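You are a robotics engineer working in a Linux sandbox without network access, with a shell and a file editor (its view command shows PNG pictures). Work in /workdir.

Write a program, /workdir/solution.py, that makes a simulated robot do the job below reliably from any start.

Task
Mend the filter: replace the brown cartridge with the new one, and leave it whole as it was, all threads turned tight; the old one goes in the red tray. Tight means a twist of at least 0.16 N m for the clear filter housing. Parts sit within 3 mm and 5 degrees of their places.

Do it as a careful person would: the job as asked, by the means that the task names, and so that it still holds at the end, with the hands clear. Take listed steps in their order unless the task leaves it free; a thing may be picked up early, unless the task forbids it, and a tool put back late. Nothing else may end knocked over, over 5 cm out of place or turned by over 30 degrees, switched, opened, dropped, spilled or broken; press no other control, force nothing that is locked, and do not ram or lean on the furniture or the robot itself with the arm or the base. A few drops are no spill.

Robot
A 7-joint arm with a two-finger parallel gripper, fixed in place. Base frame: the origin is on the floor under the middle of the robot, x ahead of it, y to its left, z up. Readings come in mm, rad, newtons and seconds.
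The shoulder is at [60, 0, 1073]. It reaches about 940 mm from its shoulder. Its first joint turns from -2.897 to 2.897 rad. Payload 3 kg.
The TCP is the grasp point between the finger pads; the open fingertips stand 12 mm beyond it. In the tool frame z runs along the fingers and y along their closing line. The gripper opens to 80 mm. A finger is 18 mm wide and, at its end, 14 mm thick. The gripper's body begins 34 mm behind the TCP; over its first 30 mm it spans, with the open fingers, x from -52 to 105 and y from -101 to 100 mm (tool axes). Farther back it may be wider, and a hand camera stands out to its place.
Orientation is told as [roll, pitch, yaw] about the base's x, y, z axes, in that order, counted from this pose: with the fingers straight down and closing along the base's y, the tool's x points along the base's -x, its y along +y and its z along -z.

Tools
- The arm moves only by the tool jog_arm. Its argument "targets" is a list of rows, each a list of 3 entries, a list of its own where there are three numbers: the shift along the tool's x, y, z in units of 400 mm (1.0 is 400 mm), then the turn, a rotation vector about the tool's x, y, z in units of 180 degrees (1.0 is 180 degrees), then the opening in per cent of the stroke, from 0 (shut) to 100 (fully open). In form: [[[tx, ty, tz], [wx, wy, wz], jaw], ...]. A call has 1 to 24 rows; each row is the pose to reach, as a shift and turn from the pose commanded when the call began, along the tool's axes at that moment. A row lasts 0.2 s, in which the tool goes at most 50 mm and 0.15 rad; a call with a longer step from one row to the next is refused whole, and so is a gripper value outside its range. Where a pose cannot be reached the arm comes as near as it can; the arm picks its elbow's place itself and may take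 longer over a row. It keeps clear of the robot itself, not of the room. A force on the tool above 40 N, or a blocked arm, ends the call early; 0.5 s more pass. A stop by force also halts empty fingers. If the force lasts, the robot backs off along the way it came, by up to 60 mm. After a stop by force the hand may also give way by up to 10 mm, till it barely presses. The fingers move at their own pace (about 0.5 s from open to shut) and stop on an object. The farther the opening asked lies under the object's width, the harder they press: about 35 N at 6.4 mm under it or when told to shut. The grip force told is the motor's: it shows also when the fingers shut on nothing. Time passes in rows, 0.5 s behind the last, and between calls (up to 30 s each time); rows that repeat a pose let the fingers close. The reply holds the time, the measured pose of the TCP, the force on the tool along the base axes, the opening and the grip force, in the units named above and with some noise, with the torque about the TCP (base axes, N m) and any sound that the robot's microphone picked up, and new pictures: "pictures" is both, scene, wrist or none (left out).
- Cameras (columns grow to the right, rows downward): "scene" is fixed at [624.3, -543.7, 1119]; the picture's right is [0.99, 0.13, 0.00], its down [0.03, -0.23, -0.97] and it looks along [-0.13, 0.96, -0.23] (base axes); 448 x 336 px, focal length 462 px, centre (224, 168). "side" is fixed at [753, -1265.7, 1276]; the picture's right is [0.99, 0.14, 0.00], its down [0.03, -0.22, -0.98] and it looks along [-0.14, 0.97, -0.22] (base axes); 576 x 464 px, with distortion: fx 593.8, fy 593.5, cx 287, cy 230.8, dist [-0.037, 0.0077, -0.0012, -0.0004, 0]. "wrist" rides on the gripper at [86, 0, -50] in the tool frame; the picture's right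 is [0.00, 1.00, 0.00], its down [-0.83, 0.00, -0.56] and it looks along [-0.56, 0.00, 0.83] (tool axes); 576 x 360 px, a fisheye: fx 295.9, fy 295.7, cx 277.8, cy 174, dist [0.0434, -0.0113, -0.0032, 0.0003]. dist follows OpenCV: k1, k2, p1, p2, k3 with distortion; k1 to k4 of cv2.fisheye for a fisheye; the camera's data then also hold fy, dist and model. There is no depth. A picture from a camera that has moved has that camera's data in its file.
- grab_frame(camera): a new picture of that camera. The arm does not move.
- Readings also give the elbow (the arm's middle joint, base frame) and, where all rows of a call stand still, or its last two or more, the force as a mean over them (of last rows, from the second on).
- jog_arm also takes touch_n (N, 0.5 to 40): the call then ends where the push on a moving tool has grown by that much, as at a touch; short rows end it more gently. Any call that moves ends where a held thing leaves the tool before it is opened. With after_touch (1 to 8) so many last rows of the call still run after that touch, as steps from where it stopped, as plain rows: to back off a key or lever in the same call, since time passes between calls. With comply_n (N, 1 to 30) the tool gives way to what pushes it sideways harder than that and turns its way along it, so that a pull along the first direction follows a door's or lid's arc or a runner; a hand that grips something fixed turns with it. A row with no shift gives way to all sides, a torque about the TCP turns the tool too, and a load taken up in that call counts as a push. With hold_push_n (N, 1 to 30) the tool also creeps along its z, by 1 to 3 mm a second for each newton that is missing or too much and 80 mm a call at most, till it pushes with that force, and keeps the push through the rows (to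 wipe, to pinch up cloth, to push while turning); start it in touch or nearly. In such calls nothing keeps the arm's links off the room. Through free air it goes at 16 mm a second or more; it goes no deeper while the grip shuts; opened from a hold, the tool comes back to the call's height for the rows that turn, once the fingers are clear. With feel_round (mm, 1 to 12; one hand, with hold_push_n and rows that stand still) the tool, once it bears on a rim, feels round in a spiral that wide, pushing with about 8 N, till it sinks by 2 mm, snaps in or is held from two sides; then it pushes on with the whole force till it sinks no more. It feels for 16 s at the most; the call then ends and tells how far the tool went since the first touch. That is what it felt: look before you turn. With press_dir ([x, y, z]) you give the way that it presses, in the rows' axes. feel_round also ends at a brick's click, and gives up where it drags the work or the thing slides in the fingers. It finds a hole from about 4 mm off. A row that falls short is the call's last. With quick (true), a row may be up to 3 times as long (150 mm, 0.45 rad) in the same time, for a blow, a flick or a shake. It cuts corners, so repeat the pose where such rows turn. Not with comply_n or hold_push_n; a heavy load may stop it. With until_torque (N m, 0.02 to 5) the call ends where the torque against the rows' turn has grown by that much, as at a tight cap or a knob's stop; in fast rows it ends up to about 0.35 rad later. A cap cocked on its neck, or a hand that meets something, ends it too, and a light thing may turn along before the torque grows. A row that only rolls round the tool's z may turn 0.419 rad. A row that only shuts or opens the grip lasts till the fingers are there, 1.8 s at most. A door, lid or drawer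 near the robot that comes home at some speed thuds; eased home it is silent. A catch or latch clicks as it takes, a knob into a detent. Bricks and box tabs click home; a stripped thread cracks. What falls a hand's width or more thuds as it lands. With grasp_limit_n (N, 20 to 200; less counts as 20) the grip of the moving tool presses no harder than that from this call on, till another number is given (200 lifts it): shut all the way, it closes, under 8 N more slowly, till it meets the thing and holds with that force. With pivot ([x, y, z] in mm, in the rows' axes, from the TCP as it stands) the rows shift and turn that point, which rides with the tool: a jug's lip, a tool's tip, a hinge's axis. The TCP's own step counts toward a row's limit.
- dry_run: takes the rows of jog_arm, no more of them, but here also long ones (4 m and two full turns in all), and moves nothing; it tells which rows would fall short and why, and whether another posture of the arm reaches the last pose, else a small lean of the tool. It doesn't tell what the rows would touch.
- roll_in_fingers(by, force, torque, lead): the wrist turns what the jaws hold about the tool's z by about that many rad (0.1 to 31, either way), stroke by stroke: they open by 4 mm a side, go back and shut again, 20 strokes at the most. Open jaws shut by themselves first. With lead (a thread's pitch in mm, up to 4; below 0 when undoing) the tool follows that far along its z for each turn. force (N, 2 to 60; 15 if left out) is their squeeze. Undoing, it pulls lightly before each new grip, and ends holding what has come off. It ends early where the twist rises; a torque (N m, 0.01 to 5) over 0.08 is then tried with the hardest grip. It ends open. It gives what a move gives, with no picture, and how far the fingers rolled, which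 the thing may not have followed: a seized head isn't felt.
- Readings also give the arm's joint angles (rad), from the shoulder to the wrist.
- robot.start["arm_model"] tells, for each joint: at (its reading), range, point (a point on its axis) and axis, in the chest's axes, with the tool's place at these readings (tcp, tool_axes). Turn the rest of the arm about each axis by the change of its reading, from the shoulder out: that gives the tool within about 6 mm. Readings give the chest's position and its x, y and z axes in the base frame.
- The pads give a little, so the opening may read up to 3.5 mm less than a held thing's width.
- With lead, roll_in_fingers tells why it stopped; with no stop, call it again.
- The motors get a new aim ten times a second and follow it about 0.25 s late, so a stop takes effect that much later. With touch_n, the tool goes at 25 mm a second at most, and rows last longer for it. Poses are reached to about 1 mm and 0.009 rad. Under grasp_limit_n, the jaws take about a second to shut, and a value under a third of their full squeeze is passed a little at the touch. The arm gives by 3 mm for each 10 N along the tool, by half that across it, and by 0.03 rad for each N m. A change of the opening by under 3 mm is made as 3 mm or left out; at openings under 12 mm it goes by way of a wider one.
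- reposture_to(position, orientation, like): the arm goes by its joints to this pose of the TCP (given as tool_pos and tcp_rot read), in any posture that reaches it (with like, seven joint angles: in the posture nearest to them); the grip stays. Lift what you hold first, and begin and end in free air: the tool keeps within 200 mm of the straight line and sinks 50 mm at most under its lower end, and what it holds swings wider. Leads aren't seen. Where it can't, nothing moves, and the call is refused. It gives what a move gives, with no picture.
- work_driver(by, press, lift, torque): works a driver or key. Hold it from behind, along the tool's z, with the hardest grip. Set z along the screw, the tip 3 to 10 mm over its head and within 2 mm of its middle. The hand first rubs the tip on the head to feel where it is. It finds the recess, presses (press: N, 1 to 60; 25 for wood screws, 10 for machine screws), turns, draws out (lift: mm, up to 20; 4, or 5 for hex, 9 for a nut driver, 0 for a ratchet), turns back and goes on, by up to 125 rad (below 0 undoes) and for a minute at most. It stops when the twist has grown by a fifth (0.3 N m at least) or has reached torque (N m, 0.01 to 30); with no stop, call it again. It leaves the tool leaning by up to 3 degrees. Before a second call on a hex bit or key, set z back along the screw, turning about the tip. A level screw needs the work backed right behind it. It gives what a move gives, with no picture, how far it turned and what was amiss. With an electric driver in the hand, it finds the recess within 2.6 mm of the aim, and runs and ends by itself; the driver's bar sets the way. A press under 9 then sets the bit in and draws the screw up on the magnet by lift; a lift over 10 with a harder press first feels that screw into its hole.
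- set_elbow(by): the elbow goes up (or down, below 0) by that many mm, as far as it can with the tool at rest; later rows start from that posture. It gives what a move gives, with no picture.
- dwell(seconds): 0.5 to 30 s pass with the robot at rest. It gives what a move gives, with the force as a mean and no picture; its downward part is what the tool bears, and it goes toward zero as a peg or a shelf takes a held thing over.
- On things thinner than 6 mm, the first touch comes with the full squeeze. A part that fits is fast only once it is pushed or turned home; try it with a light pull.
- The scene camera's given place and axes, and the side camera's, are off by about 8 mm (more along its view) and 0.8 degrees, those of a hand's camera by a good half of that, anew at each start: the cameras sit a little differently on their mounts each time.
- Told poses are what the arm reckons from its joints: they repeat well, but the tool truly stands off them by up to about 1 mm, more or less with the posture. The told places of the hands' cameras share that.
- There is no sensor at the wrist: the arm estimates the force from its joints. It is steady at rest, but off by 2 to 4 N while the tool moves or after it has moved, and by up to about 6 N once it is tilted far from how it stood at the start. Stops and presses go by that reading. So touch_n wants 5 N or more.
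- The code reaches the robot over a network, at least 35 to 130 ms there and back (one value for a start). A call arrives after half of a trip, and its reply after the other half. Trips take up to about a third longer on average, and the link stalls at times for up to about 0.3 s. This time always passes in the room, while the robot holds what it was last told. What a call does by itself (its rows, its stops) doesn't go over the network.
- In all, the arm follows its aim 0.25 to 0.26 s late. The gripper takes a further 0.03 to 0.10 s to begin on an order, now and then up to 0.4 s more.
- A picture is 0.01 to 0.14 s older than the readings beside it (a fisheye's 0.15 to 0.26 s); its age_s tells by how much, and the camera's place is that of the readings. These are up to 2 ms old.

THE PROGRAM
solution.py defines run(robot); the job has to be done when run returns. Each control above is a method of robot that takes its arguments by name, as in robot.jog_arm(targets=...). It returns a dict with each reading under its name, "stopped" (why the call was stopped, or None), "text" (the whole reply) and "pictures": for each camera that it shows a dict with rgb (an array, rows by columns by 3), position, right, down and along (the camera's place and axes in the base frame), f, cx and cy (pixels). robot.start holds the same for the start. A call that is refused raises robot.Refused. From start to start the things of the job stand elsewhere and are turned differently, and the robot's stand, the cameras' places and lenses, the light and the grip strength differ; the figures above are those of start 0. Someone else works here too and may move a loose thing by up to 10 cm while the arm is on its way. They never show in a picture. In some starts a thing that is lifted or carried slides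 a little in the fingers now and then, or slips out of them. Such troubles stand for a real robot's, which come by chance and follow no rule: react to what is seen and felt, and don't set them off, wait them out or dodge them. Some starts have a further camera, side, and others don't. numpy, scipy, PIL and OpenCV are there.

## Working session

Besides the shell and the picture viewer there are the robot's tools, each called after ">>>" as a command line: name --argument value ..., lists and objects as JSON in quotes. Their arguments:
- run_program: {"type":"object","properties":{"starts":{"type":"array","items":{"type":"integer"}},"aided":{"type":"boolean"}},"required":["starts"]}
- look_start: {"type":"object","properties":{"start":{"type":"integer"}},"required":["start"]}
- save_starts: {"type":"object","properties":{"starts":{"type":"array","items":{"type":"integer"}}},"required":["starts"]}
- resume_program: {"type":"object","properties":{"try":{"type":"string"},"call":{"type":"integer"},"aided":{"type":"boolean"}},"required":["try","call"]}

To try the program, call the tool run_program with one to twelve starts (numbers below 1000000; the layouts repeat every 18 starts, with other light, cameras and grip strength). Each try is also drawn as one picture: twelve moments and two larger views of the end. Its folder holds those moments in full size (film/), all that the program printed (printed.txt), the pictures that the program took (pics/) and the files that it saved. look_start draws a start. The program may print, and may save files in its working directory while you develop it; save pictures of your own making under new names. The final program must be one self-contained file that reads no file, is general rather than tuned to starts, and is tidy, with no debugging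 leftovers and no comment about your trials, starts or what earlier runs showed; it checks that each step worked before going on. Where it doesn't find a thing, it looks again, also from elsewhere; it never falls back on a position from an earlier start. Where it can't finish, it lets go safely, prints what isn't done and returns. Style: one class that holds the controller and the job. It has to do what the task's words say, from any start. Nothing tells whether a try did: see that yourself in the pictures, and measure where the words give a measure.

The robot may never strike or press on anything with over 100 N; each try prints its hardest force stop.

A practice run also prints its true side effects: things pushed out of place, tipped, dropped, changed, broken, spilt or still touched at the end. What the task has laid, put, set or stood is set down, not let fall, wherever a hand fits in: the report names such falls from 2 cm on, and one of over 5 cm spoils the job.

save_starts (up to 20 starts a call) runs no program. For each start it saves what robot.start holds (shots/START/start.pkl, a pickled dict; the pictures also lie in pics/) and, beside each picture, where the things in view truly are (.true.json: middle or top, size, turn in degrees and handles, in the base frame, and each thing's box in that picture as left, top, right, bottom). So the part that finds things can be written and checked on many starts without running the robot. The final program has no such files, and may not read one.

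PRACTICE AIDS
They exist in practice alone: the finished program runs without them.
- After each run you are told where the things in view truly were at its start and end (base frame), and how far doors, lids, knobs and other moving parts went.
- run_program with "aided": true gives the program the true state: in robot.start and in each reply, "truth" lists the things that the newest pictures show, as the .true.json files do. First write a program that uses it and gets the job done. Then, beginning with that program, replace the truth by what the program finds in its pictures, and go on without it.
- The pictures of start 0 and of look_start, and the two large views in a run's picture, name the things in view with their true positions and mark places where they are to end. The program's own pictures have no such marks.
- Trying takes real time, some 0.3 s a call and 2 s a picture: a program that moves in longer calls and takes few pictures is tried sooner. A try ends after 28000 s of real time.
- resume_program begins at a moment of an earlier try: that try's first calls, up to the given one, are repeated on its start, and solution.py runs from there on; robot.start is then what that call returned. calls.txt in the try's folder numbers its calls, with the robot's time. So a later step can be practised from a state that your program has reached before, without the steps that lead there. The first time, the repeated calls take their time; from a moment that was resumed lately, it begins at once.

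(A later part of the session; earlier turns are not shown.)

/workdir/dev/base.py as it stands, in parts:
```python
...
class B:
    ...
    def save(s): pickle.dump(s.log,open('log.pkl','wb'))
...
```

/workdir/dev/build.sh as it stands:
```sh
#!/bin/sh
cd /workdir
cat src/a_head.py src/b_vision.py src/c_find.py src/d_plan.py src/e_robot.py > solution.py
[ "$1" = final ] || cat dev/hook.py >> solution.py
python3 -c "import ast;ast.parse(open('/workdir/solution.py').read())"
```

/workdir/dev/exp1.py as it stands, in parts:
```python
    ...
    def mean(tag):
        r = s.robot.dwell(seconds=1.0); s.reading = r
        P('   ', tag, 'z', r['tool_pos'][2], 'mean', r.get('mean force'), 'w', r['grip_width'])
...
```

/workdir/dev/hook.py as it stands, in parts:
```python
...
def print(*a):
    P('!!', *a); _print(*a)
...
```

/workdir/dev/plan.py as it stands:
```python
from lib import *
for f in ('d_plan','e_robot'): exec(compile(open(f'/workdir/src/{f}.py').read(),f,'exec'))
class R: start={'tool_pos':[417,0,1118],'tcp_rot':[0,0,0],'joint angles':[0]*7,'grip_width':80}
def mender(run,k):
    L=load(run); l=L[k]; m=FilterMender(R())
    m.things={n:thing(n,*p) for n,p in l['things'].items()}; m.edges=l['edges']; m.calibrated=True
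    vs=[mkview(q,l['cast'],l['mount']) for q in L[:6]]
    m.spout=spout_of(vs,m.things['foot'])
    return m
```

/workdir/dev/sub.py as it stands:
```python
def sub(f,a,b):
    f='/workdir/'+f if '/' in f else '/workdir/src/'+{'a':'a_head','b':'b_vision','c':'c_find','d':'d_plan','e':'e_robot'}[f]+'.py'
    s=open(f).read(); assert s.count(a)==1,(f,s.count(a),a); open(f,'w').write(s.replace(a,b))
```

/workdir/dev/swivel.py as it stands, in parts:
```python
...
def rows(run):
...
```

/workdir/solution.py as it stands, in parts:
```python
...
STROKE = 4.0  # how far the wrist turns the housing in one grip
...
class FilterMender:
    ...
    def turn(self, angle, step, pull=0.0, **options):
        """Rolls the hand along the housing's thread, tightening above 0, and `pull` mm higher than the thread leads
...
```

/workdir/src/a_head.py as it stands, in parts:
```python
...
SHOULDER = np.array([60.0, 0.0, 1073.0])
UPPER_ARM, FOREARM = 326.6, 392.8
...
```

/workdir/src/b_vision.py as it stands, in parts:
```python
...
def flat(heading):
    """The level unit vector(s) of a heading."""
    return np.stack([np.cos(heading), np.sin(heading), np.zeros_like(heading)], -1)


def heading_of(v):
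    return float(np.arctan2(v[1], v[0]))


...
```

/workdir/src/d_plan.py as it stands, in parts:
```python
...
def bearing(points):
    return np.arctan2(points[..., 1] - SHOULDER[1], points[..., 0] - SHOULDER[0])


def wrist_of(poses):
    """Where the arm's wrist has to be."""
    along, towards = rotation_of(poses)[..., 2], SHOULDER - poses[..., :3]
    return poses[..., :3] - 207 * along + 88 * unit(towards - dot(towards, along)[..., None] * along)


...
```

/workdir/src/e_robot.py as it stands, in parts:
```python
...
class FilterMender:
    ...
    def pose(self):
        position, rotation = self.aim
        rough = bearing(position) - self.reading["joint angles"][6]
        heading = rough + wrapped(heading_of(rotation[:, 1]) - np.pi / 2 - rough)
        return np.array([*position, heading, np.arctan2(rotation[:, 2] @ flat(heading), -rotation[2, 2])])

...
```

```bash
cd /workdir/dev && python3 - <<'EOF'
from sub import sub
sub('e','''            if self.engaged > STROKE + 1:
                self.turn(-STROKE, 0.3)
            else:
                self.turn(-np.clip(abs(self.engaged) + 0.4, 0, STROKE), 0.2, pull=4.0, until_torque=0.35)
''','''            self.turn(-min(abs(self.engaged) + 0.4, STROKE), 0.2, pull=4.0 * (self.engaged < STROKE + 1), until_torque=0.4)
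''')
sub('e','for strokes in range(12):','for strokes in range(14):')
sub('e','''        """Unscrews the housing and stands it aside. At the thread's very start it would take the foot along, so there it
        is turned with a light pull, and no farther than the twist allows."""''','''        """Unscrews the housing and stands it aside. At the thread's very start it would take the foot along, so a rising
        twist ends a stroke, and the last strokes pull lightly."""''')
EOF
./build.sh && cat fault.py >> ../solution.py && cat >> ../solution.py <<'EOF'
KINDS=['move tray', 'move tray', 'move foot new cartridge', 'move foot housing', 'housing off', 'housing on']
EOF
```

```text
(no output)
```

>>> run_program --starts '[220,212,222,223,224,225,226,227,228,229,230,231]' --aided true

```text
start 220: the program ran to its end; ended at 464 s after 269 calls; force stops 0; side effects: none; picture: runs/043_start220/film.png
truly, at the start (base frame, mm): new cartridge middle [383.0, 599.0, 789.0], turned 90.0 degrees; clear filter housing middle [470.0, 435.0, 830.0], turned -45.0 degrees; brown cartridge middle [470.0, 435.0, 823.0], turned -45.0 degrees; red tray top [615.0, 297.0, 742.0], turned -45.0 degrees; filter foot middle [482.0, 429.0, 771.0], turned -45.0 degrees; blue filter mat middle [474.0, 438.0, 734.0], turned -45.0 degrees; red tray middle [615.0, 297.0, 753.0], turned -45.0 degrees
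truly, at the end (base frame, mm): new cartridge middle [383.0, 598.0, 789.0], turned 90.0 degrees; clear filter housing middle [470.0, 434.0, 837.0], turned 152.0 degrees; brown cartridge middle [470.0, 433.0, 823.0], turned -44.0 degrees; red tray top [615.0, 296.0, 742.0], turned -45.0 degrees; filter foot middle [482.0, 428.0, 771.0], turned -44.0 degrees; blue filter mat middle [474.0, 438.0, 734.0], turned -45.0 degrees; red tray middle [615.0, 296.0, 753.0], turned -45.0 degrees; tap filter leaflet middle [601.0, 754.0, 863.0], turned -35.0 degrees
FAULT ('housing on', 10)
Setback: row 1 steps farther than a row can; nothing moved.
Setback: row 1 steps farther than a row can; nothing moved.
Setback: row 1 steps farther than a row can; nothing moved.
Setback: row 1 steps farther than a row can; nothing moved.
Setback: row 1 steps farther than a row can; nothing moved.
Setback: row 1 steps farther than a row can; nothing moved.
Setback: row 1 steps farther than a row can; nothing moved.
Setback: row 1 steps farther than a row can; nothing moved.
Setback: row 1 steps farther than a row can; nothing moved.
Not done: put the brown cartridge in the tray; fit the new cartridge; screw the housing on tight.
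END t=464 calls=260 pics=49 cpu=99

start 212: the program ran to its end; ended at 521 s after 288 calls; force stops 0; side effects: none; picture: runs/043_start212/film.png
truly, at the start (base frame, mm): new cartridge middle [548.0, 141.0, 750.0], turned -89.0 degrees; clear filter housing middle [690.0, -75.0, 830.0], turned -90.0 degrees; brown cartridge middle [690.0, -75.0, 823.0], turned -90.0 degrees; red tray top [695.0, -275.0, 742.0], turned -90.0 degrees
truly, at the end (base frame, mm): new cartridge middle [686.0, 154.0, 789.0], turned -141.0 degrees; clear filter housing middle [688.0, -75.0, 837.0], turned 104.0 degrees; brown cartridge middle [688.0, -76.0, 823.0], turned -89.0 degrees; red tray top [694.0, -275.0, 742.0], turned -90.0 degrees; filter foot middle [693.0, -88.0, 771.0], turned -89.0 degrees; blue filter mat middle [694.0, -75.0, 734.0], turned -90.0 degrees; tap filter leaflet middle [956.0, -8.0, 863.0], turned -86.0 degrees; red tray middle [694.0, -275.0, 753.0], turned -90.0 degrees
FAULT ('move foot housing', 10)
Setback: row 1 steps farther than a row can; nothing moved.
Setback: row 1 steps farther than a row can; nothing moved.
Setback: row 1 steps farther than a row can; nothing moved.
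Setback: row 1 steps farther than a row can; nothing moved.
Setback: row 1 steps farther than a row can; nothing moved.
Setback: row 1 steps farther than a row can; nothing moved.
Setback: row 1 steps farther than a row can; nothing moved.
Setback: row 1 steps farther than a row can; nothing moved.
Setback: row 1 steps farther than a row can; nothing moved.
Not done: put the brown cartridge in the tray; fit the new cartridge; screw the housing on tight.
END t=521 calls=279 pics=52 cpu=99

start 222: the program ran to its end; ended at 492 s after 289 calls; force stops 0; side effects: none; picture: runs/043_start222/film.png
truly, at the start (base frame, mm): new cartridge middle [240.0, 521.0, 750.0], turned -45.0 degrees; clear filter housing middle [470.0, 506.0, 830.0], turned -45.0 degrees; brown cartridge middle [470.0, 506.0, 823.0], turned -45.0 degrees; red tray top [615.0, 368.0, 742.0], turned -45.0 degrees
truly, at the end (base frame, mm): new cartridge middle [302.0, 679.0, 789.0], turned -49.0 degrees; clear filter housing middle [469.0, 506.0, 837.0], turned 153.0 degrees; brown cartridge middle [469.0, 506.0, 823.0], turned -45.0 degrees; red tray top [615.0, 368.0, 742.0], turned -45.0 degrees; filter foot middle [482.0, 500.0, 771.0], turned -45.0 degrees; blue filter mat middle [474.0, 509.0, 734.0], turned -45.0 degrees; tap filter leaflet middle [618.0, 715.0, 863.0], turned -57.0 degrees; red tray middle [615.0, 368.0, 753.0], turned -45.0 degrees
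FAULT ('move tray', 15)
Setback: row 1 steps farther than a row can; nothing moved.
Setback: row 1 steps farther than a row can; nothing moved.
Setback: row 1 steps farther than a row can; nothing moved.
Setback: row 1 steps farther than a row can; nothing moved.
Setback: row 1 steps farther than a row can; nothing moved.
Setback: row 1 steps farther than a row can; nothing moved.
Setback: row 1 steps farther than a row can; nothing moved.
Setback: row 1 steps farther than a row can; nothing moved.
Setback: row 1 steps farther than a row can; nothing moved.
Not done: put the brown cartridge in the tray; fit the new cartridge; screw the housing on tight.
END t=492 calls=280 pics=52 cpu=93

start 223: the program ran to its end; ended at 468 s after 270 calls; force stops 0; side effects: none; picture: runs/043_start223/film.png
truly, at the start (base frame, mm): new cartridge middle [284.0, 556.0, 789.0], turned 140.0 degrees; clear filter housing middle [470.0, 435.0, 830.0], turned -45.0 degrees; brown cartridge middle [470.0, 435.0, 823.0], turned -45.0 degrees; red tray top [615.0, 297.0, 742.0], turned -45.0 degrees; filter foot middle [482.0, 429.0, 771.0], turned -45.0 degrees; red tray middle [615.0, 297.0, 753.0], turned -45.0 degrees; blue filter mat middle [474.0, 438.0, 734.0], turned -45.0 degrees
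truly, at the end (base frame, mm): new cartridge middle [283.0, 556.0, 789.0], turned 140.0 degrees; clear filter housing middle [469.0, 434.0, 837.0], turned 153.0 degrees; brown cartridge middle [469.0, 433.0, 823.0], turned -45.0 degrees; red tray top [615.0, 297.0, 742.0], turned -45.0 degrees; filter foot middle [481.0, 428.0, 771.0], turned -45.0 degrees; blue filter mat middle [473.0, 438.0, 734.0], turned -45.0 degrees; red tray middle [615.0, 297.0, 753.0], turned -45.0 degrees; tap filter leaflet middle [621.0, 696.0, 863.0], turned -33.0 degrees
FAULT ('move foot housing', 29)
Setback: row 1 steps farther than a row can; nothing moved.
Setback: row 1 steps farther than a row can; nothing moved.
Setback: row 1 steps farther than a row can; nothing moved.
Setback: row 1 steps farther than a row can; nothing moved.
Setback: row 1 steps farther than a row can; nothing moved.
Setback: row 1 steps farther than a row can; nothing moved.
Setback: row 1 steps farther than a row can; nothing moved.
Setback: row 1 steps farther than a row can; nothing moved.
Setback: row 1 steps farther than a row can; nothing moved.
Not done: put the brown cartridge in the tray; fit the new cartridge; screw the housing on tight.
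END t=468 calls=261 pics=49 cpu=98

start 224: the program ran to its end; ended at 452 s after 268 calls; force stops 0; side effects: none; picture: runs/043_start224/film.png
truly, at the start (base frame, mm): new cartridge middle [514.0, 674.0, 789.0], turned 144.0 degrees; clear filter housing middle [612.0, 506.0, 830.0], turned -45.0 degrees; brown cartridge middle [612.0, 506.0, 823.0], turned -45.0 degrees; red tray top [757.0, 368.0, 742.0], turned -45.0 degrees; filter foot middle [624.0, 500.0, 771.0], turned -45.0 degrees; blue filter mat middle [615.0, 509.0, 734.0], turned -45.0 degrees
truly, at the end (base frame, mm): new cartridge middle [515.0, 675.0, 789.0], turned 144.0 degrees; clear filter housing middle [613.0, 509.0, 837.0], turned 154.0 degrees; brown cartridge middle [613.0, 509.0, 823.0], turned -44.0 degrees; red tray top [757.0, 369.0, 742.0], turned -45.0 degrees; filter foot middle [626.0, 503.0, 771.0], turned -44.0 degrees; blue filter mat middle [616.0, 510.0, 734.0], turned -45.0 degrees; tap filter leaflet middle [750.0, 747.0, 863.0], turned -51.0 degrees; red tray middle [757.0, 369.0, 753.0], turned -45.0 degrees
FAULT ('move tray', 12)
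Setback: row 1 steps farther than a row can; nothing moved.
Setback: row 1 steps farther than a row can; nothing moved.
Setback: row 1 steps farther than a row can; nothing moved.
Setback: row 1 steps farther than a row can; nothing moved.
Setback: row 1 steps farther than a row can; nothing moved.
Setback: row 1 steps farther than a row can; nothing moved.
Setback: row 1 steps farther than a row can; nothing moved.
Setback: row 1 steps farther than a row can; nothing moved.
Setback: row 1 steps farther than a row can; nothing moved.
Not done: put the brown cartridge in the tray; fit the new cartridge; screw the housing on tight.
END t=452 calls=259 pics=49 cpu=82

start 225: the program ran to its end; ended at 519 s after 304 calls; force stops 0; side effects: none; picture: runs/043_start225/film.png
truly, at the start (base frame, mm): new cartridge middle [514.0, 671.0, 750.0], turned -45.0 degrees; clear filter housing middle [506.0, 470.0, 830.0], turned -45.0 degrees; brown cartridge middle [506.0, 470.0, 823.0], turned -45.0 degrees; red tray top [651.0, 332.0, 742.0], turned -45.0 degrees; filter foot middle [518.0, 464.0, 771.0], turned -45.0 degrees; blue filter mat middle [509.0, 474.0, 734.0], turned -45.0 degrees; red tray middle [651.0, 332.0, 753.0], turned -45.0 degrees
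truly, at the end (base frame, mm): new cartridge middle [420.0, 623.0, 789.0], turned -88.0 degrees; clear filter housing middle [504.0, 469.0, 837.0], turned 152.0 degrees; brown cartridge middle [504.0, 469.0, 823.0], turned -45.0 degrees; red tray top [650.0, 332.0, 742.0], turned -45.0 degrees; filter foot middle [516.0, 463.0, 771.0], turned -45.0 degrees; blue filter mat middle [509.0, 473.0, 734.0], turned -45.0 degrees; red tray middle [650.0, 332.0, 753.0], turned -45.0 degrees; tap filter leaflet middle [711.0, 732.0, 863.0], turned -39.0 degrees
FAULT ('move foot housing', 12)
Setback: row 1 steps farther than a row can; nothing moved.
Setback: row 1 steps farther than a row can; nothing moved.
Setback: row 1 steps farther than a row can; nothing moved.
Setback: row 1 steps farther than a row can; nothing moved.
Setback: row 1 steps farther than a row can; nothing moved.
Setback: row 1 steps farther than a row can; nothing moved.
Setback: row 1 steps farther than a row can; nothing moved.
Setback: row 1 steps farther than a row can; nothing moved.
Setback: row 1 steps farther than a row can; nothing moved.
Not done: put the brown cartridge in the tray; fit the new cartridge; screw the housing on tight.
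END t=519 calls=295 pics=55 cpu=98

start 226: the program ran to its end; ended at 479 s after 269 calls; force stops 0; side effects: none; picture: runs/043_start226/film.png
truly, at the start (base frame, mm): new cartridge middle [288.0, 578.0, 789.0], turned -26.0 degrees; clear filter housing middle [470.0, 506.0, 830.0], turned -45.0 degrees; brown cartridge middle [470.0, 506.0, 823.0], turned -45.0 degrees; red tray top [615.0, 368.0, 742.0], turned -45.0 degrees; filter foot middle [482.0, 500.0, 771.0], turned -45.0 degrees; blue filter mat middle [474.0, 509.0, 734.0], turned -45.0 degrees
truly, at the end (base frame, mm): new cartridge middle [288.0, 578.0, 789.0], turned -26.0 degrees; clear filter housing middle [469.0, 504.0, 837.0], turned 152.0 degrees; brown cartridge middle [469.0, 504.0, 823.0], turned -44.0 degrees; red tray top [615.0, 367.0, 742.0], turned -45.0 degrees; filter foot middle [481.0, 498.0, 771.0], turned -44.0 degrees; blue filter mat middle [474.0, 508.0, 734.0], turned -45.0 degrees; red tray middle [615.0, 367.0, 753.0], turned -45.0 degrees; tap filter leaflet middle [601.0, 777.0, 863.0], turned -43.0 degrees
FAULT ('move tray', 20)
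Setback: row 1 steps farther than a row can; nothing moved.
Setback: row 1 steps farther than a row can; nothing moved.
Setback: row 1 steps farther than a row can; nothing moved.
Setback: row 1 steps farther than a row can; nothing moved.
Setback: row 1 steps farther than a row can; nothing moved.
Setback: row 1 steps farther than a row can; nothing moved.
Setback: row 1 steps farther than a row can; nothing moved.
Setback: row 1 steps farther than a row can; nothing moved.
Setback: row 1 steps farther than a row can; nothing moved.
Not done: put the brown cartridge in the tray; fit the new cartridge; screw the housing on tight.
END t=479 calls=260 pics=49 cpu=98

start 227: the program ran to its end; ended at 458 s after 268 calls; force stops 0; side effects: none; picture: runs/043_start227/film.png
truly, at the start (base frame, mm): new cartridge middle [421.0, 614.0, 789.0], turned -158.0 degrees; clear filter housing middle [506.0, 541.0, 830.0], turned -45.0 degrees; brown cartridge middle [506.0, 541.0, 823.0], turned -45.0 degrees; red tray top [651.0, 403.0, 742.0], turned -45.0 degrees; filter foot middle [518.0, 535.0, 771.0], turned -45.0 degrees; blue filter mat middle [509.0, 544.0, 734.0], turned -45.0 degrees; red tray middle [651.0, 403.0, 753.0], turned -45.0 degrees
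truly, at the end (base frame, mm): new cartridge middle [421.0, 614.0, 789.0], turned -158.0 degrees; clear filter housing middle [505.0, 541.0, 837.0], turned 152.0 degrees; brown cartridge middle [505.0, 541.0, 823.0], turned -45.0 degrees; red tray top [650.0, 403.0, 742.0], turned -45.0 degrees; filter foot middle [517.0, 535.0, 771.0], turned -45.0 degrees; blue filter mat middle [509.0, 545.0, 734.0], turned -45.0 degrees; red tray middle [650.0, 403.0, 753.0], turned -45.0 degrees; tap filter leaflet middle [714.0, 800.0, 863.0], turned -56.0 degrees
FAULT ('move foot housing', 5)
Setback: row 1 steps farther than a row can; nothing moved.
Setback: row 1 steps farther than a row can; nothing moved.
Setback: row 1 steps farther than a row can; nothing moved.
Setback: row 1 steps farther than a row can; nothing moved.
Setback: row 1 steps farther than a row can; nothing moved.
Setback: row 1 steps farther than a row can; nothing moved.
Setback: row 1 steps farther than a row can; nothing moved.
Setback: row 1 steps farther than a row can; nothing moved.
Setback: row 1 steps farther than a row can; nothing moved.
Not done: put the brown cartridge in the tray; fit the new cartridge; screw the housing on tight.
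END t=458 calls=259 pics=49 cpu=84

start 228: the program ran to its end; ended at 479 s after 268 calls; force stops 0; side effects: none; picture: runs/043_start228/film.png
truly, at the start (base frame, mm): new cartridge middle [386.0, 653.0, 789.0], turned 16.0 degrees; clear filter housing middle [576.0, 541.0, 830.0], turned -45.0 degrees; brown cartridge middle [576.0, 541.0, 823.0], turned -45.0 degrees; red tray top [721.0, 403.0, 742.0], turned -45.0 degrees; filter foot middle [588.0, 535.0, 771.0], turned -45.0 degrees; blue filter mat middle [580.0, 544.0, 734.0], turned -45.0 degrees; red tray middle [721.0, 403.0, 753.0], turned -45.0 degrees
truly, at the end (base frame, mm): new cartridge middle [386.0, 653.0, 789.0], turned 16.0 degrees; clear filter housing middle [574.0, 540.0, 837.0], turned 153.0 degrees; brown cartridge middle [574.0, 540.0, 823.0], turned -44.0 degrees; red tray top [721.0, 403.0, 742.0], turned -45.0 degrees; filter foot middle [587.0, 535.0, 771.0], turned -44.0 degrees; blue filter mat middle [580.0, 544.0, 734.0], turned -45.0 degrees; tap filter leaflet middle [727.0, 741.0, 863.0], turned -37.0 degrees; red tray middle [721.0, 403.0, 753.0], turned -45.0 degrees
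FAULT ('move foot new cartridge', 6)
Setback: row 1 steps farther than a row can; nothing moved.
Setback: row 1 steps farther than a row can; nothing moved.
Setback: row 1 steps farther than a row can; nothing moved.
Setback: row 1 steps farther than a row can; nothing moved.
Setback: row 1 steps farther than a row can; nothing moved.
Setback: row 1 steps farther than a row can; nothing moved.
Setback: row 1 steps farther than a row can; nothing moved.
Setback: row 1 steps farther than a row can; nothing moved.
Setback: row 1 steps farther than a row can; nothing moved.
Not done: put the brown cartridge in the tray; fit the new cartridge; screw the housing on tight.
END t=479 calls=259 pics=49 cpu=93

start 229: the program ran to its end; ended at 501 s after 287 calls; force stops 0; side effects: none; picture: runs/043_start229/film.png
truly, at the start (base frame, mm): new cartridge middle [359.0, 557.0, 750.0], turned 128.0 degrees; clear filter housing middle [647.0, 470.0, 830.0], turned -45.0 degrees; brown cartridge middle [647.0, 470.0, 823.0], turned -45.0 degrees; red tray top [792.0, 332.0, 742.0], turned -45.0 degrees
truly, at the end (base frame, mm): new cartridge middle [460.0, 607.0, 789.0], turned 52.0 degrees; clear filter housing middle [646.0, 470.0, 837.0], turned 150.0 degrees; brown cartridge middle [646.0, 470.0, 823.0], turned -47.0 degrees; red tray top [792.0, 333.0, 742.0], turned -45.0 degrees; filter foot middle [658.0, 463.0, 771.0], turned -47.0 degrees; blue filter mat middle [651.0, 474.0, 734.0], turned -45.0 degrees; red tray middle [792.0, 333.0, 753.0], turned -45.0 degrees; tap filter leaflet middle [831.0, 698.0, 863.0], turned -46.0 degrees
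FAULT ('housing off', 9)
Setback: row 1 steps farther than a row can; nothing moved.
Setback: row 1 steps farther than a row can; nothing moved.
Setback: row 1 steps farther than a row can; nothing moved.
Setback: row 1 steps farther than a row can; nothing moved.
Setback: row 1 steps farther than a row can; nothing moved.
Setback: row 1 steps farther than a row can; nothing moved.
Setback: row 1 steps farther than a row can; nothing moved.
Setback: row 1 steps farther than a row can; nothing moved.
Setback: row 1 steps farther than a row can; nothing moved.
Not done: put the brown cartridge in the tray; fit the new cartridge; screw the housing on tight.
END t=501 calls=278 pics=52 cpu=97

start 230: the program ran to its end; ended at 104 s after 57 calls; force stops 0; side effects: none; picture: runs/043_start230/film.png
truly, at the start (base frame, mm): new cartridge middle [548.0, 141.0, 750.0], turned -89.0 degrees; clear filter housing middle [690.0, -75.0, 830.0], turned -90.0 degrees; brown cartridge middle [690.0, -75.0, 823.0], turned -90.0 degrees; red tray top [695.0, -275.0, 742.0], turned -90.0 degrees
truly, at the end (base frame, mm): new cartridge middle [577.0, 131.0, 754.0], turned -138.0 degrees; clear filter housing middle [690.0, -75.0, 830.0], turned -90.0 degrees; brown cartridge middle [690.0, -75.0, 823.0], turned -90.0 degrees; red tray top [695.0, -275.0, 742.0], turned -90.0 degrees; filter foot middle [695.0, -87.0, 771.0], turned -90.0 degrees; blue filter mat middle [695.0, -75.0, 734.0], turned -90.0 degrees; pizza roll middle [814.0, 287.0, 613.0], turned 90.0 degrees; platter middle [860.0, 245.0, 603.0], turned -90.0 degrees; tap filter leaflet middle [956.0, -8.0, 863.0], turned -86.0 degrees; pizza roll middle [906.0, 287.0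, 613.0], turned -130.0 degrees; red tray middle [695.0, -275.0, 753.0], turned -90.0 degrees
FAULT ('move tray', 14)
Setback: the arm fell short of a pose.
Setback: the arm fell short of a pose.
Setback: the arm fell short of a pose.
Setback: the arm fell short of a pose.
Setback: the arm fell short of a pose.
Setback: the arm fell short of a pose.
Setback: the arm fell short of a pose.
Setback: the arm fell short of a pose.
Setback: the arm fell short of a pose.
The hand could not be taken clear: the arm fell short of a pose.
Not done: put the brown cartridge in the tray; fit the new cartridge; screw the housing on tight.
END t=104 calls=57 pics=8 cpu=13

start 231: the program ran to its end; ended at 458 s after 270 calls; force stops 0; side effects: none; picture: runs/043_start231/film.png
truly, at the start (base frame, mm): new cartridge middle [503.0, 474.0, 789.0], turned 140.0 degrees; clear filter housing middle [541.0, 364.0, 830.0], turned -45.0 degrees; brown cartridge middle [541.0, 364.0, 823.0], turned -45.0 degrees; red tray top [686.0, 226.0, 742.0], turned -45.0 degrees; filter foot middle [553.0, 358.0, 771.0], turned -45.0 degrees; blue filter mat middle [544.0, 368.0, 734.0], turned -45.0 degrees; red tray middle [686.0, 226.0, 753.0], turned -45.0 degrees
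truly, at the end (base frame, mm): new cartridge middle [504.0, 474.0, 789.0], turned 140.0 degrees; clear filter housing middle [541.0, 365.0, 837.0], turned 149.0 degrees; brown cartridge middle [541.0, 365.0, 823.0], turned -45.0 degrees; red tray top [686.0, 226.0, 742.0], turned -45.0 degrees; filter foot middle [554.0, 359.0, 771.0], turned -45.0 degrees; blue filter mat middle [545.0, 368.0, 734.0], turned -45.0 degrees; tap filter leaflet middle [733.0, 570.0, 863.0], turned -43.0 degrees; red tray middle [686.0, 226.0, 753.0], turned -45.0 degrees
FAULT ('move foot housing', 28)
Setback: row 1 steps farther than a row can; nothing moved.
Setback: row 1 steps farther than a row can; nothing moved.
Setback: row 1 steps farther than a row can; nothing moved.
Setback: row 1 steps farther than a row can; nothing moved.
Setback: row 1 steps farther than a row can; nothing moved.
Setback: row 1 steps farther than a row can; nothing moved.
Setback: row 1 steps farther than a row can; nothing moved.
Setback: row 1 steps farther than a row can; nothing moved.
Setback: row 1 steps farther than a row can; nothing moved.
Not done: put the brown cartridge in the tray; fit the new cartridge; screw the housing on tight.
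END t=458 calls=261 pics=49 cpu=85
```

```bash
cd /workdir/dev && cut -c1-260 ../runs/043_start230/trace.txt | sed -n 36,100p
```

```text
   mount [-0.24  0.05  2.3 ] [ 0.42 -0.35  0.15] foot [689.8  -75.82 738.3 ] true [690.0, -75.0, 830.0] tilt 0 yaw -90.0
> tell_ends new cartridge cpu 11
  #25 t56.0 n18  [425.5, 178.1, 888.7] [0.0, -0.483, -0.494] F [-1.6, -1.2, 0.5] Tz 0.03 w 80.0 q [ 0.24 -0.08  0.23  2.75 -1.14  0.41  2.01] elb [ 109.   31. 1394.]  
  #26 t56.9 n1  [425.4, 178.1, 888.8] [0.0, -0.482, -0.494] F [-1.8, -1.2, 0.6] Tz 0.04 w 80.0 q [ 0.24 -0.08  0.23  2.75 -1.14  0.41  2.01] elb [ 109.   31. 1394.]  
  #27 pic 6
   note True p6 new cartridge [546.48 140.68 750.88] [ 1.    0.01 -0.01] 0.88 true [548.0, 141.0, 750.0] tilt 90 yaw -89.0
   ends new cartridge [546.48 140.68 750.88] [-1.   -0.01  0.01] 0.00 true [548.0, 141.0, 750.0] tilt 90 yaw -89.0
> stand_up new cartridge cpu 11
> approach new cartridge cpu 12
  #28 t63.0 n22  [482.0, 154.4, 933.2] [0.004, 0.272, 1.819] F [-0.6, -1.0, -0.5] Tz -0.09 w 63.9 q [ 0.82 -0.04 -0.4   2.5  -0.41  0.77 -1.09] elb [ 126.   24. 1392.]  
  #29 t67.0 n17  [515.7, 140.8, 809.0] [-0.006, 0.702, -3.133] F [-0.3, -2.5, 2.8] Tz 0.21 w 63.9 q [ 0.63  0.36 -0.31  2.4  -2.7   0.29 -0.1 ] elb [ 223.   88. 1342.]  
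  #30 t67.8 n1  [515.5, 140.8, 809.2] [-0.006, 0.702, -3.133] F [-0.4, -2.5, 2.9] Tz 0.23 w 63.9 q [ 0.63  0.35 -0.31  2.4  -2.7   0.28 -0.1 ] elb [ 223.   88. 1342.]  
  #31 pic 7
   note True p7 new cartridge [546.58 140.25 750.95] [-1.   -0.02  0.  ] 0.90 true [548.0, 141.0, 750.0] tilt 90 yaw -89.0
  #32 t69.0 n2  [514.9, 139.6, 793.8] [0.002, 0.697, -3.129] F [-1.0, -2.2, 3.1] Tz 0.13 w 63.9 q [ 0.62  0.4  -0.29  2.39 -2.72  0.31 -0.08] elb [ 233.   93. 1334.]  
  #33 t71.3 n9 {'touch_n': 9} [515.3, 139.6, 754.4] [0.003, 0.697, -3.129] F [-1.7, -3.2, 2.1] Tz 0.2 w 63.9 q [ 0.58  0.51 -0.23  2.35 -2.76  0.38 -0.01] elb [ 258.  105. 1310.]  
  #34 t72.7 n3  [515.4, 139.6, 754.3] [0.002, 0.697, -3.129] F [-1.5, -3.0, 2.2] Tz 0.22 w 38.4 q [ 0.58  0.51 -0.23  2.35 -2.76  0.38 -0.01] elb [ 258.  106. 1310.]  
> carry cpu 12
  #35 t78.0 n22  [555.3, 141.9, 826.2] [-0.004, 0.326, 2.637] F [0.5, -0.4, -0.7] Tz -0.21 w 38.4 q [ 1.09  0.83 -0.96  1.92 -2.33 -0.57  0.22] elb [ 244.  204. 1250.]  
  #36 t79.4 n22  [561.0, 142.7, 826.7] [-0.012, 0.262, 2.538] F [-0.1, -1.0, 0.2] Tz -0.09 w 38.4 q [ 0.79  0.73 -0.57  1.77 -2.86 -0.58  0.75] elb [ 276.  156. 1263.]  
!! Setback: the arm fell short of a pose.
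> free_hand cpu 12
> carry cpu 13
  #37 t80.8 n22  [561.2, 142.3, 827.5] [-0.017, 0.26, 2.531] F [0.1, -1.0, 1.0] Tz -0.02 w 38.4 q [ 0.79  0.72 -0.57  1.78 -2.85 -0.57  0.75] elb [ 275.  155. 1264.]  
  #38 t84.3 n22 {'touch_n': 6} [560.4, 142.3, 789.3] [0.0, 0.265, 2.536] F [-0.4, -0.2, 0.3] Tz -0.14 w 38.2 q [ 0.87  0.85 -0.69  1.78 -2.61 -0.56  0.57] elb [ 281.  178. 1235.] stopped in row 15: the force on the tool changed by as much  
  #39 t85.8 n3  [560.3, 142.4, 789.3] [0.0, 0.265, 2.536] F [-0.4, -0.2, 1.2] Tz -0.15 w 64.2 q [ 0.87  0.85 -0.69  1.78 -2.61 -0.56  0.57] elb [ 281.  178. 1235.]  
> review cpu 13
  #40 t87.2 n3  [560.8, 142.2, 789.4] [0.0, 0.265, 2.536] F [0.5, 0.0, 0.8] Tz -0.1 w 80.0 q [ 0.87  0.85 -0.69  1.78 -2.61 -0.56  0.57] elb [ 281.  178. 1235.]  
  #41 t88.2 n6  [560.0, 141.6, 824.0] [-0.009, 0.265, 2.534] F [-0.4, -0.2, 1.6] Tz 0.03 w 80.0 q [ 0.8   0.73 -0.57  1.78 -2.85 -0.57  0.76] elb [ 276.  157. 1261.]  
!! Setback: the arm fell short of a pose.
> review cpu 13
  #42 t89.4 n3  [560.0, 141.6, 823.9] [-0.009, 0.265, 2.534] F [-0.5, -0.3, 1.6] Tz 0.01 w 80.0 q [ 0.8   0.73 -0.57  1.78 -2.85 -0.57  0.76] elb [ 276.  158. 1261.]  
  #43 t90.2 n5  [558.4, 140.9, 833.9] [-0.017, 0.274, 2.532] F [0.5, -0.8, 0.0] Tz -0.02 w 80.0 q [ 0.82  0.7  -0.59  1.8  -2.86 -0.57  0.76] elb [ 269.  156. 1269.]  
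!! Setback: the arm fell short of a pose.
> review cpu 13
  #44 t91.4 n3  [558.3, 140.8, 833.7] [-0.015, 0.274, 2.532] F [0.3, -0.7, 0.0] Tz -0.02 w 80.0 q [ 0.82  0.71 -0.59  1.8  -2.86 -0.57  0.76] elb [ 269.  156. 1269.]  
  #45 t92.2 n5  [557.9, 140.5, 839.5] [-0.015, 0.274, 2.532] F [1.1, -1.4, 0.4] Tz -0.05 w 80.0 q [ 0.82  0.7  -0.6   1.8  -2.86 -0.58  0.76] elb [ 267.  156. 1272.]  
!! Setback: the arm fell short of a pose.
> review cpu 13
  #46 t93.4 n3  [557.9, 140.3, 839.4] [-0.015, 0.274, 2.532] F [0.2, -0.7, 1.5] Tz -0.07 w 80.0 q [ 0.82  0.69 -0.6   1.8  -2.86 -0.58  0.76] elb [ 267.  155. 1272.]  
  #47 t94.2 n5  [556.9, 139.7, 845.5] [-0.026, 0.276, 2.539] F [1.5, -1.4, 1.6] Tz -0.12 w 80.0 q [ 0.82  0.67 -0.6   1.82 -2.87 -0.57  0.75] elb [ 264.  152. 1278.]  
!! Setback: the arm fell short of a pose.
> review cpu 13
  #48 t95.4 n3  [556.9, 139.6, 845.4] [-0.025, 0.276, 2.539] F [1.5, -1.5, 1.7] Tz -0.13 w 80.0 q [ 0.82  0.67 -0.6   1.82 -2.87 -0.57  0.75] elb [ 264.  152. 1277.]  
  #49 t96.2 n4  [556.9, 139.6, 846.1] [-0.025, 0.285, 2.54] F [1.3, -0.6, 0.5] Tz -0.09 w 80.0 q [ 0.84  0.67 -0.61  1.82 -2.87 -0.57  0.76] elb [ 262.  154. 1278.]  
!! Setback: the arm fell short of a pose.
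> review cpu 13
  #50 t97.4 n3  [556.8, 139.7, 846.1] [-0.025, 0.285, 2.54] F [1.3, -0.6, 0.6] Tz -0.1 w 80.0 q [ 0.84  0.67 -0.61  1.82 -2.87 -0.57  0.76] elb [ 262.  154. 1278.]  
  #51 t98.2 n4  [556.7, 139.7, 847.7] [-0.025, 0.285, 2.54] F [0.7, -1.4, 0.8] Tz -0.14 w 80.0 q [ 0.84  0.67 -0.61  1.82 -2.87 -0.57  0.76] elb [ 262.  154. 1279.]  
!! Setback: the arm fell short of a pose.
> review cpu 13
  #52 t99.4 n3  [556.7, 139.7, 847.6] [-0.025, 0.285, 2.54] F [0.8, -1.3, 0.8] Tz -0.14 w 80.0 q [ 0.84  0.67 -0.61  1.82 -2.87 -0.57  0.76] elb [ 262.  154. 1279.]  
  #53 t100.2 n4  [556.9, 139.7, 848.6] [-0.025, 0.285, 2.54] F [-0.2, -1.2, 0.2] Tz -0.15 w 80.0 q [ 0.84  0.67 -0.61  1.82 -2.87 -0.57  0.76] elb [ 262.  154. 1279.]  
!! Setback: the arm fell short of a pose.
> review cpu 13
  #54 t101.4 n3  [556.9, 139.7, 848.5] [-0.025, 0.285, 2.54] F [-0.2, -1.3, 0.2] Tz -0.16 w 80.0 q [ 0.84  0.67 -0.61  1.82 -2.87 -0.57  0.76] elb [ 262.  154. 1279.]  
  #55 t102.2 n4  [556.3, 139.2, 850.1] [-0.025, 0.285, 2.54] F [-0.8, -0.4, 0.2] Tz -0.17 w 80.0 q [ 0.84  0.67 -0.61  1.83 -2.88 -0.57  0.76] elb [ 261.  153. 1280.]  
!! Setback: the arm fell short of a pose.
  #56 t103.4 n3  [556.3, 139.1, 850.0] [-0.025, 0.285, 2.54] F [-0.8, -0.4, 0.2] Tz -0.15 w 80.0 q [ 0.84  0.67 -0.61  1.83 -2.88 -0.57  0.76] elb [ 261.  153. 1280.]  
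  #57 t104.2 n8  [556.4, 139.1, 851.2] [-0.025, 0.285, 2.54] F [0.1, 0.5, -0.9] Tz -0.2 w 80.0 q [ 0.84  0.66 -0.61  1.83 -2.88 -0.57  0.76] elb [ 261.  153. 1280.]  
!! The hand could not be taken clear: the arm fell short of a pose.
!! Not done: put the brown cartridge in the tray; fit the new cartridge; screw the housing on tight.
```

View /workdir/runs/043_start230/film.png

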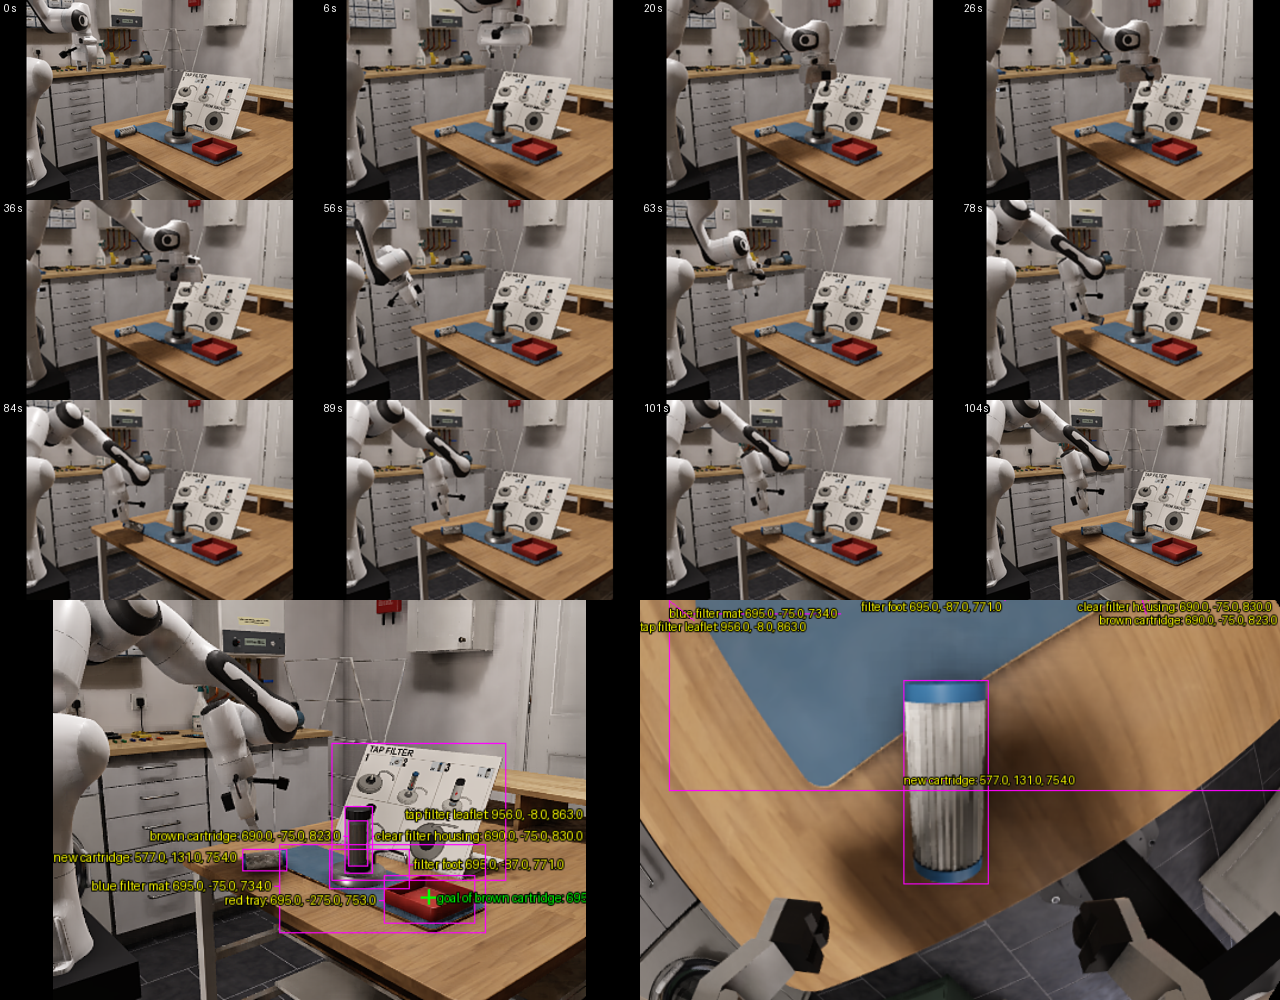

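```bash
cd /workdir/dev && python3 - <<'EOF'
from sub import sub
sub('e','''        angles = np.append(np.linspace(0, angle, int(abs(angle) / step) + 2)[1:], angle)[:, None]
''','''        angles = np.append(np.linspace(0, angle, int(abs(angle) / step) + 2)[0 if pull else 1:], angle)[:, None]
''')
EOF
cat > lying.py <<'EOF'
from swivel import *
for d in sorted(glob.glob('/workdir/runs/0*_start*/trace.txt'),key=lambda d:(int(d.split('start')[1].split('/')[0])%18,d)):
    run=d.split('/')[3]; L=int(run.split('start')[1])%18
    if int(run[:3])<int(sys.argv[1]) or L not in (6,9,13,14): continue
    out=[];on=False
    for n,p,Rm,q,s,l in rows(run):
        if l:
            if l.startswith('> tell_ends') and not out: on=True
            if l.startswith('> take_housing') or l.startswith('!! Set'): break
            if on and l.startswith('> carry'): out.append('|')
        elif on:
            t='%.1f,%.1f'%(q[4],q[5])
            if not out or out[-1]!=t: out.append(t)
    print(run,'L%d'%L,' '.join(out)[:190])
EOF
python3 lying.py 24
```

```text
025_start114 L6 |
027_start132 L6 |
027_start150 L6 |
027_start168 L6 |
028_start150 L6 -1.4,0.2 -0.6,0.8 -2.3,0.5 -2.4,0.5 | -1.0,0.4 0.3,0.8 0.4,0.7
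028_start168 L6 -1.4,0.2 -0.6,0.8 -2.3,0.5 -2.4,0.6 | -1.0,0.4 0.4,0.7
029_start150 L6 -1.4,0.2 -0.0,0.5 -0.0,0.4 -0.1,0.4
031_start204 L6 -1.4,0.2 -0.7,0.8 -2.3,0.5 -2.4,0.6 | -0.9,0.4 0.4,0.7 0.4,0.6 0.4,0.7
036_start24 L6 -0.5,-0.0 -0.6,0.8 -2.3,0.6 -2.4,0.6 | -1.1,0.4 -0.7,0.6
043_start222 L6 -1.4,0.2 -0.6,0.8 -2.3,0.5 -2.4,0.6 | -1.0,0.4 0.3,0.8 0.3,0.7 0.4,0.7 0.3,0.7
025_start117 L9 | |
027_start135 L9 | |
027_start153 L9 |
027_start171 L9 |
028_start135 L9 0.1,0.2 0.2,0.8 0.2,0.7 | 0.1,0.7 -0.2,1.0 -1.4,0.7 -1.4,0.6 -1.5,0.6 | -0.6,1.0 -0.1,0.4 0.1,0.1 0.1,0.2
029_start135 L9 0.1,0.2 -0.0,1.3 0.0,1.3 0.1,1.3 -0.0,1.3 0.0,1.3 0.1,1.3
031_start153 L9 -0.3,0.2 -0.1,0.8 -0.2,0.7 | -0.3,0.7 -0.5,1.1 -0.3,1.5 -1.6,0.8 | -0.9,1.1 -0.5,0.4 -0.7,0.2
031_start171 L9 -0.3,0.2 -0.2,0.7
031_start207 L9 -0.5,0.2 -0.3,0.8 -0.3,0.7 | -0.5,0.9 -0.6,1.1 -0.6,1.0 -0.6,1.1 -1.6,0.9 -1.7,0.9 | -0.9,1.1 -0.6,0.6 -0.8,0.2
043_start225 L9 -0.3,0.2 -0.1,0.7 | -0.4,1.0 -0.5,1.0 -0.3,1.4 -1.5,0.8 -1.6,0.8 | -0.8,1.1 -0.4,0.6 -0.6,0.2 -0.6,0.1 -0.6,0.2
024_start103 L13 |
026_start121 L13 |
027_start139 L13 |
027_start157 L13 |
027_start175 L13 |
028_start157 L13 -1.1,0.1 -0.5,0.8 -2.2,0.3 -2.3,0.3 -2.4,0.4 | -0.8,0.4 0.4,0.5 0.7,0.2
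029_start157 L13 -1.1,0.1 0.0,0.6 0.0,0.5 0.0,0.6
030_start157 L13 -1.1,0.1 0.0,0.6 0.0,0.5 0.0,0.6 -0.0,0.5 -0.0,0.6 -0.0,0.9 0.1,1.5 0.1,1.4 -0.0,0.8 -0.0,0.6 -0.1,0.6 -0.1,0.5 -0.1,0.6 -0.1,0.5 -0.1,0.6 -0.1,0.5 -0.1,0.6 -0.1,0.5
031_start139 L13 -1.2,0.2 -0.7,0.9 -2.2,0.5 -2.3,0.5 | -2.2,0.5
037_start139 L13 -1.3,0.2 -0.7,0.9 -2.2,0.5 -2.3,0.5 | -2.2,0.5
038_start211 L13 -1.1,0.1 -0.5,0.8 -2.2,0.3 -2.3,0.3 -2.4,0.3 | -2.3,0.3
043_start229 L13 -1.0,0.1 -0.5,0.8 -2.3,0.2 -2.3,0.3 -2.4,0.3 | -0.7,0.4 0.5,0.5 0.8,0.2 0.8,0.3
024_start104 L14 |
026_start122 L14 |
027_start140 L14 |
027_start158 L14 |
027_start176 L14 |
028_start140 L14 -1.1,0.4 -0.4,0.8 -2.7,0.3 -2.7,0.4 | -0.7,0.2 0.8,0.6 1.5,0.3 1.6,0.3 1.5,0.4
029_start140 L14 -1.1,0.4 0.1,0.6 0.2,0.5 0.3,0.4 0.3,0.3 0.3,0.4 0.3,0.3 0.3,0.4 0.3,0.3
030_start140 L14 -1.1,0.4 0.1,0.6 0.2,0.5 0.3,0.4 0.3,0.3 0.3,0.4 0.3,0.3 0.3,0.4 0.2,0.4 0.3,0.4 0.3,0.3 0.2,0.4 0.0,0.7 -0.0,1.3 0.0,1.3 0.0,0.7 0.2,0.4 0.2,0.3 0.2,0.4 0.2,0.3 0.1,0.3 0.2,0.4 0.0,0.7 -0.0
036_start32 L14 -1.0,0.3 -0.5,0.8 -2.7,0.5 -2.7,0.6 | -1.2,0.2 0.7,0.4 1.1,0.1 1.1,0.2
038_start212 L14 -1.1,0.4 -0.4,0.8 -2.6,0.3 -2.7,0.4 | -0.8,0.2 0.7,0.5 1.4,0.3 1.5,0.2 1.4,0.3
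043_start212 L14 -1.1,0.4 -0.4,0.8 -2.6,0.3 -2.7,0.3 -2.7,0.4 | -0.8,0.2 0.7,0.5 1.4,0.3 1.5,0.3 1.5,0.2 1.4,0.3
043_start230 L14 -1.1,0.4 -0.4,0.8 -2.7,0.3 -2.8,0.4 | -2.3,-0.6 -2.9,-0.6
```

```bash
cd /workdir/dev && cat plan.py | head -70; cat > bendfit.py <<'EOF'
from swivel import *
import matplotlib; matplotlib.use('Agg'); import matplotlib.pyplot as plt
X=[]
for d in sorted(glob.glob('/workdir/runs/0*_start*/trace.txt')):
    run=d.split('/')[3]
    if int(run[:3])<28 or run in('036_start23','036_start25'): continue
    last=None
    for n,p,Rm,q,s,l in rows(run):
        if l: continue
        h=heading_of(Rm[:,1])-np.pi/2; pose=np.array([*p,h,np.arctan2(Rm[:,2]@flat(h),-Rm[2,2])])
        if last is not None and abs(pose-last)[:3].max()<10 and abs(pose[4]-last[4])<.05: continue
        last=pose
        w=wrist_of(pose); st=np.linalg.norm(w-SHOULDER); tw=h-bearing(w)
        at=np.arccos(min((st**2+FOREARM**2-UPPER_ARM**2)/(2*st*FOREARM),1)); b=np.arccos((SHOULDER[2]-w[2])/st)-at-pose[4]*np.cos(tw)
        X.append((b,pose[4]*np.sin(tw),q[4],q[5],s))
X=np.array(X); np.save('bend.npy',X)
for lo,hi in ((-1,-.3),(-.3,-.15),(-.15,0),(0,.1),(.1,.2),(.2,.3),(.3,.4),(.4,.6),(.6,1),(1,2)):
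    m=(X[:,0]>=lo)&(X[:,0]<hi)
    if m.any(): print(lo,hi,m.sum(),'resid %.2f±%.2f'%((X[m,3]*np.cos(X[m,2])-X[m,0]).mean(),(X[m,3]*np.cos(X[m,2])-X[m,0]).std()),'|q5| max %.2f med %.2f'%(abs(X[m,2]).max(),np.median(abs(X[m,2]))),'q6 min %.2f'%X[m,3].min())
EOF
sed -i '/matplotlib/d' bendfit.py; python3 bendfit.py
```

```text
from lib import *
for f in ('d_plan','e_robot'): exec(compile(open(f'/workdir/src/{f}.py').read(),f,'exec'))
class R: start={'tool_pos':[417,0,1118],'tcp_rot':[0,0,0],'joint angles':[0]*7,'grip_width':80}
def mender(run,k):
    L=load(run); l=L[k]; m=FilterMender(R())
    m.things={n:thing(n,*p) for n,p in l['things'].items()}; m.edges=l['edges']; m.calibrated=True
    vs=[mkview(q,l['cast'],l['mount']) for q in L[:6]]
    m.spout=spout_of(vs,m.things['foot'])
    return m
-1 -0.3 55 resid 0.14±0.08 |q5| max 2.76 med 2.31 q6 min 0.24
-0.3 -0.15 4 resid 0.09±0.06 |q5| max 2.16 med 1.80 q6 min -0.50
-0.15 0 13 resid -0.09±0.37 |q5| max 2.36 med 1.73 q6 min -0.53
0 0.1 17 resid -0.12±0.22 |q5| max 2.29 med 1.10 q6 min -0.11
0.1 0.2 49 resid -0.19±0.12 |q5| max 1.96 med 1.12 q6 min -0.10
0.2 0.3 69 resid -0.19±0.09 |q5| max 1.82 med 0.78 q6 min 0.02
0.3 0.4 76 resid -0.18±0.12 |q5| max 2.86 med 0.99 q6 min -0.57
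0.4 0.6 214 resid -0.21±0.05 |q5| max 2.88 med 0.35 q6 min -0.58
0.6 1 1464 resid -0.23±0.05 |q5| max 1.50 med 0.45 q6 min 0.40
1 2 3325 resid -0.23±0.06 |q5| max 1.43 med 0.12 q6 min 0.79
```

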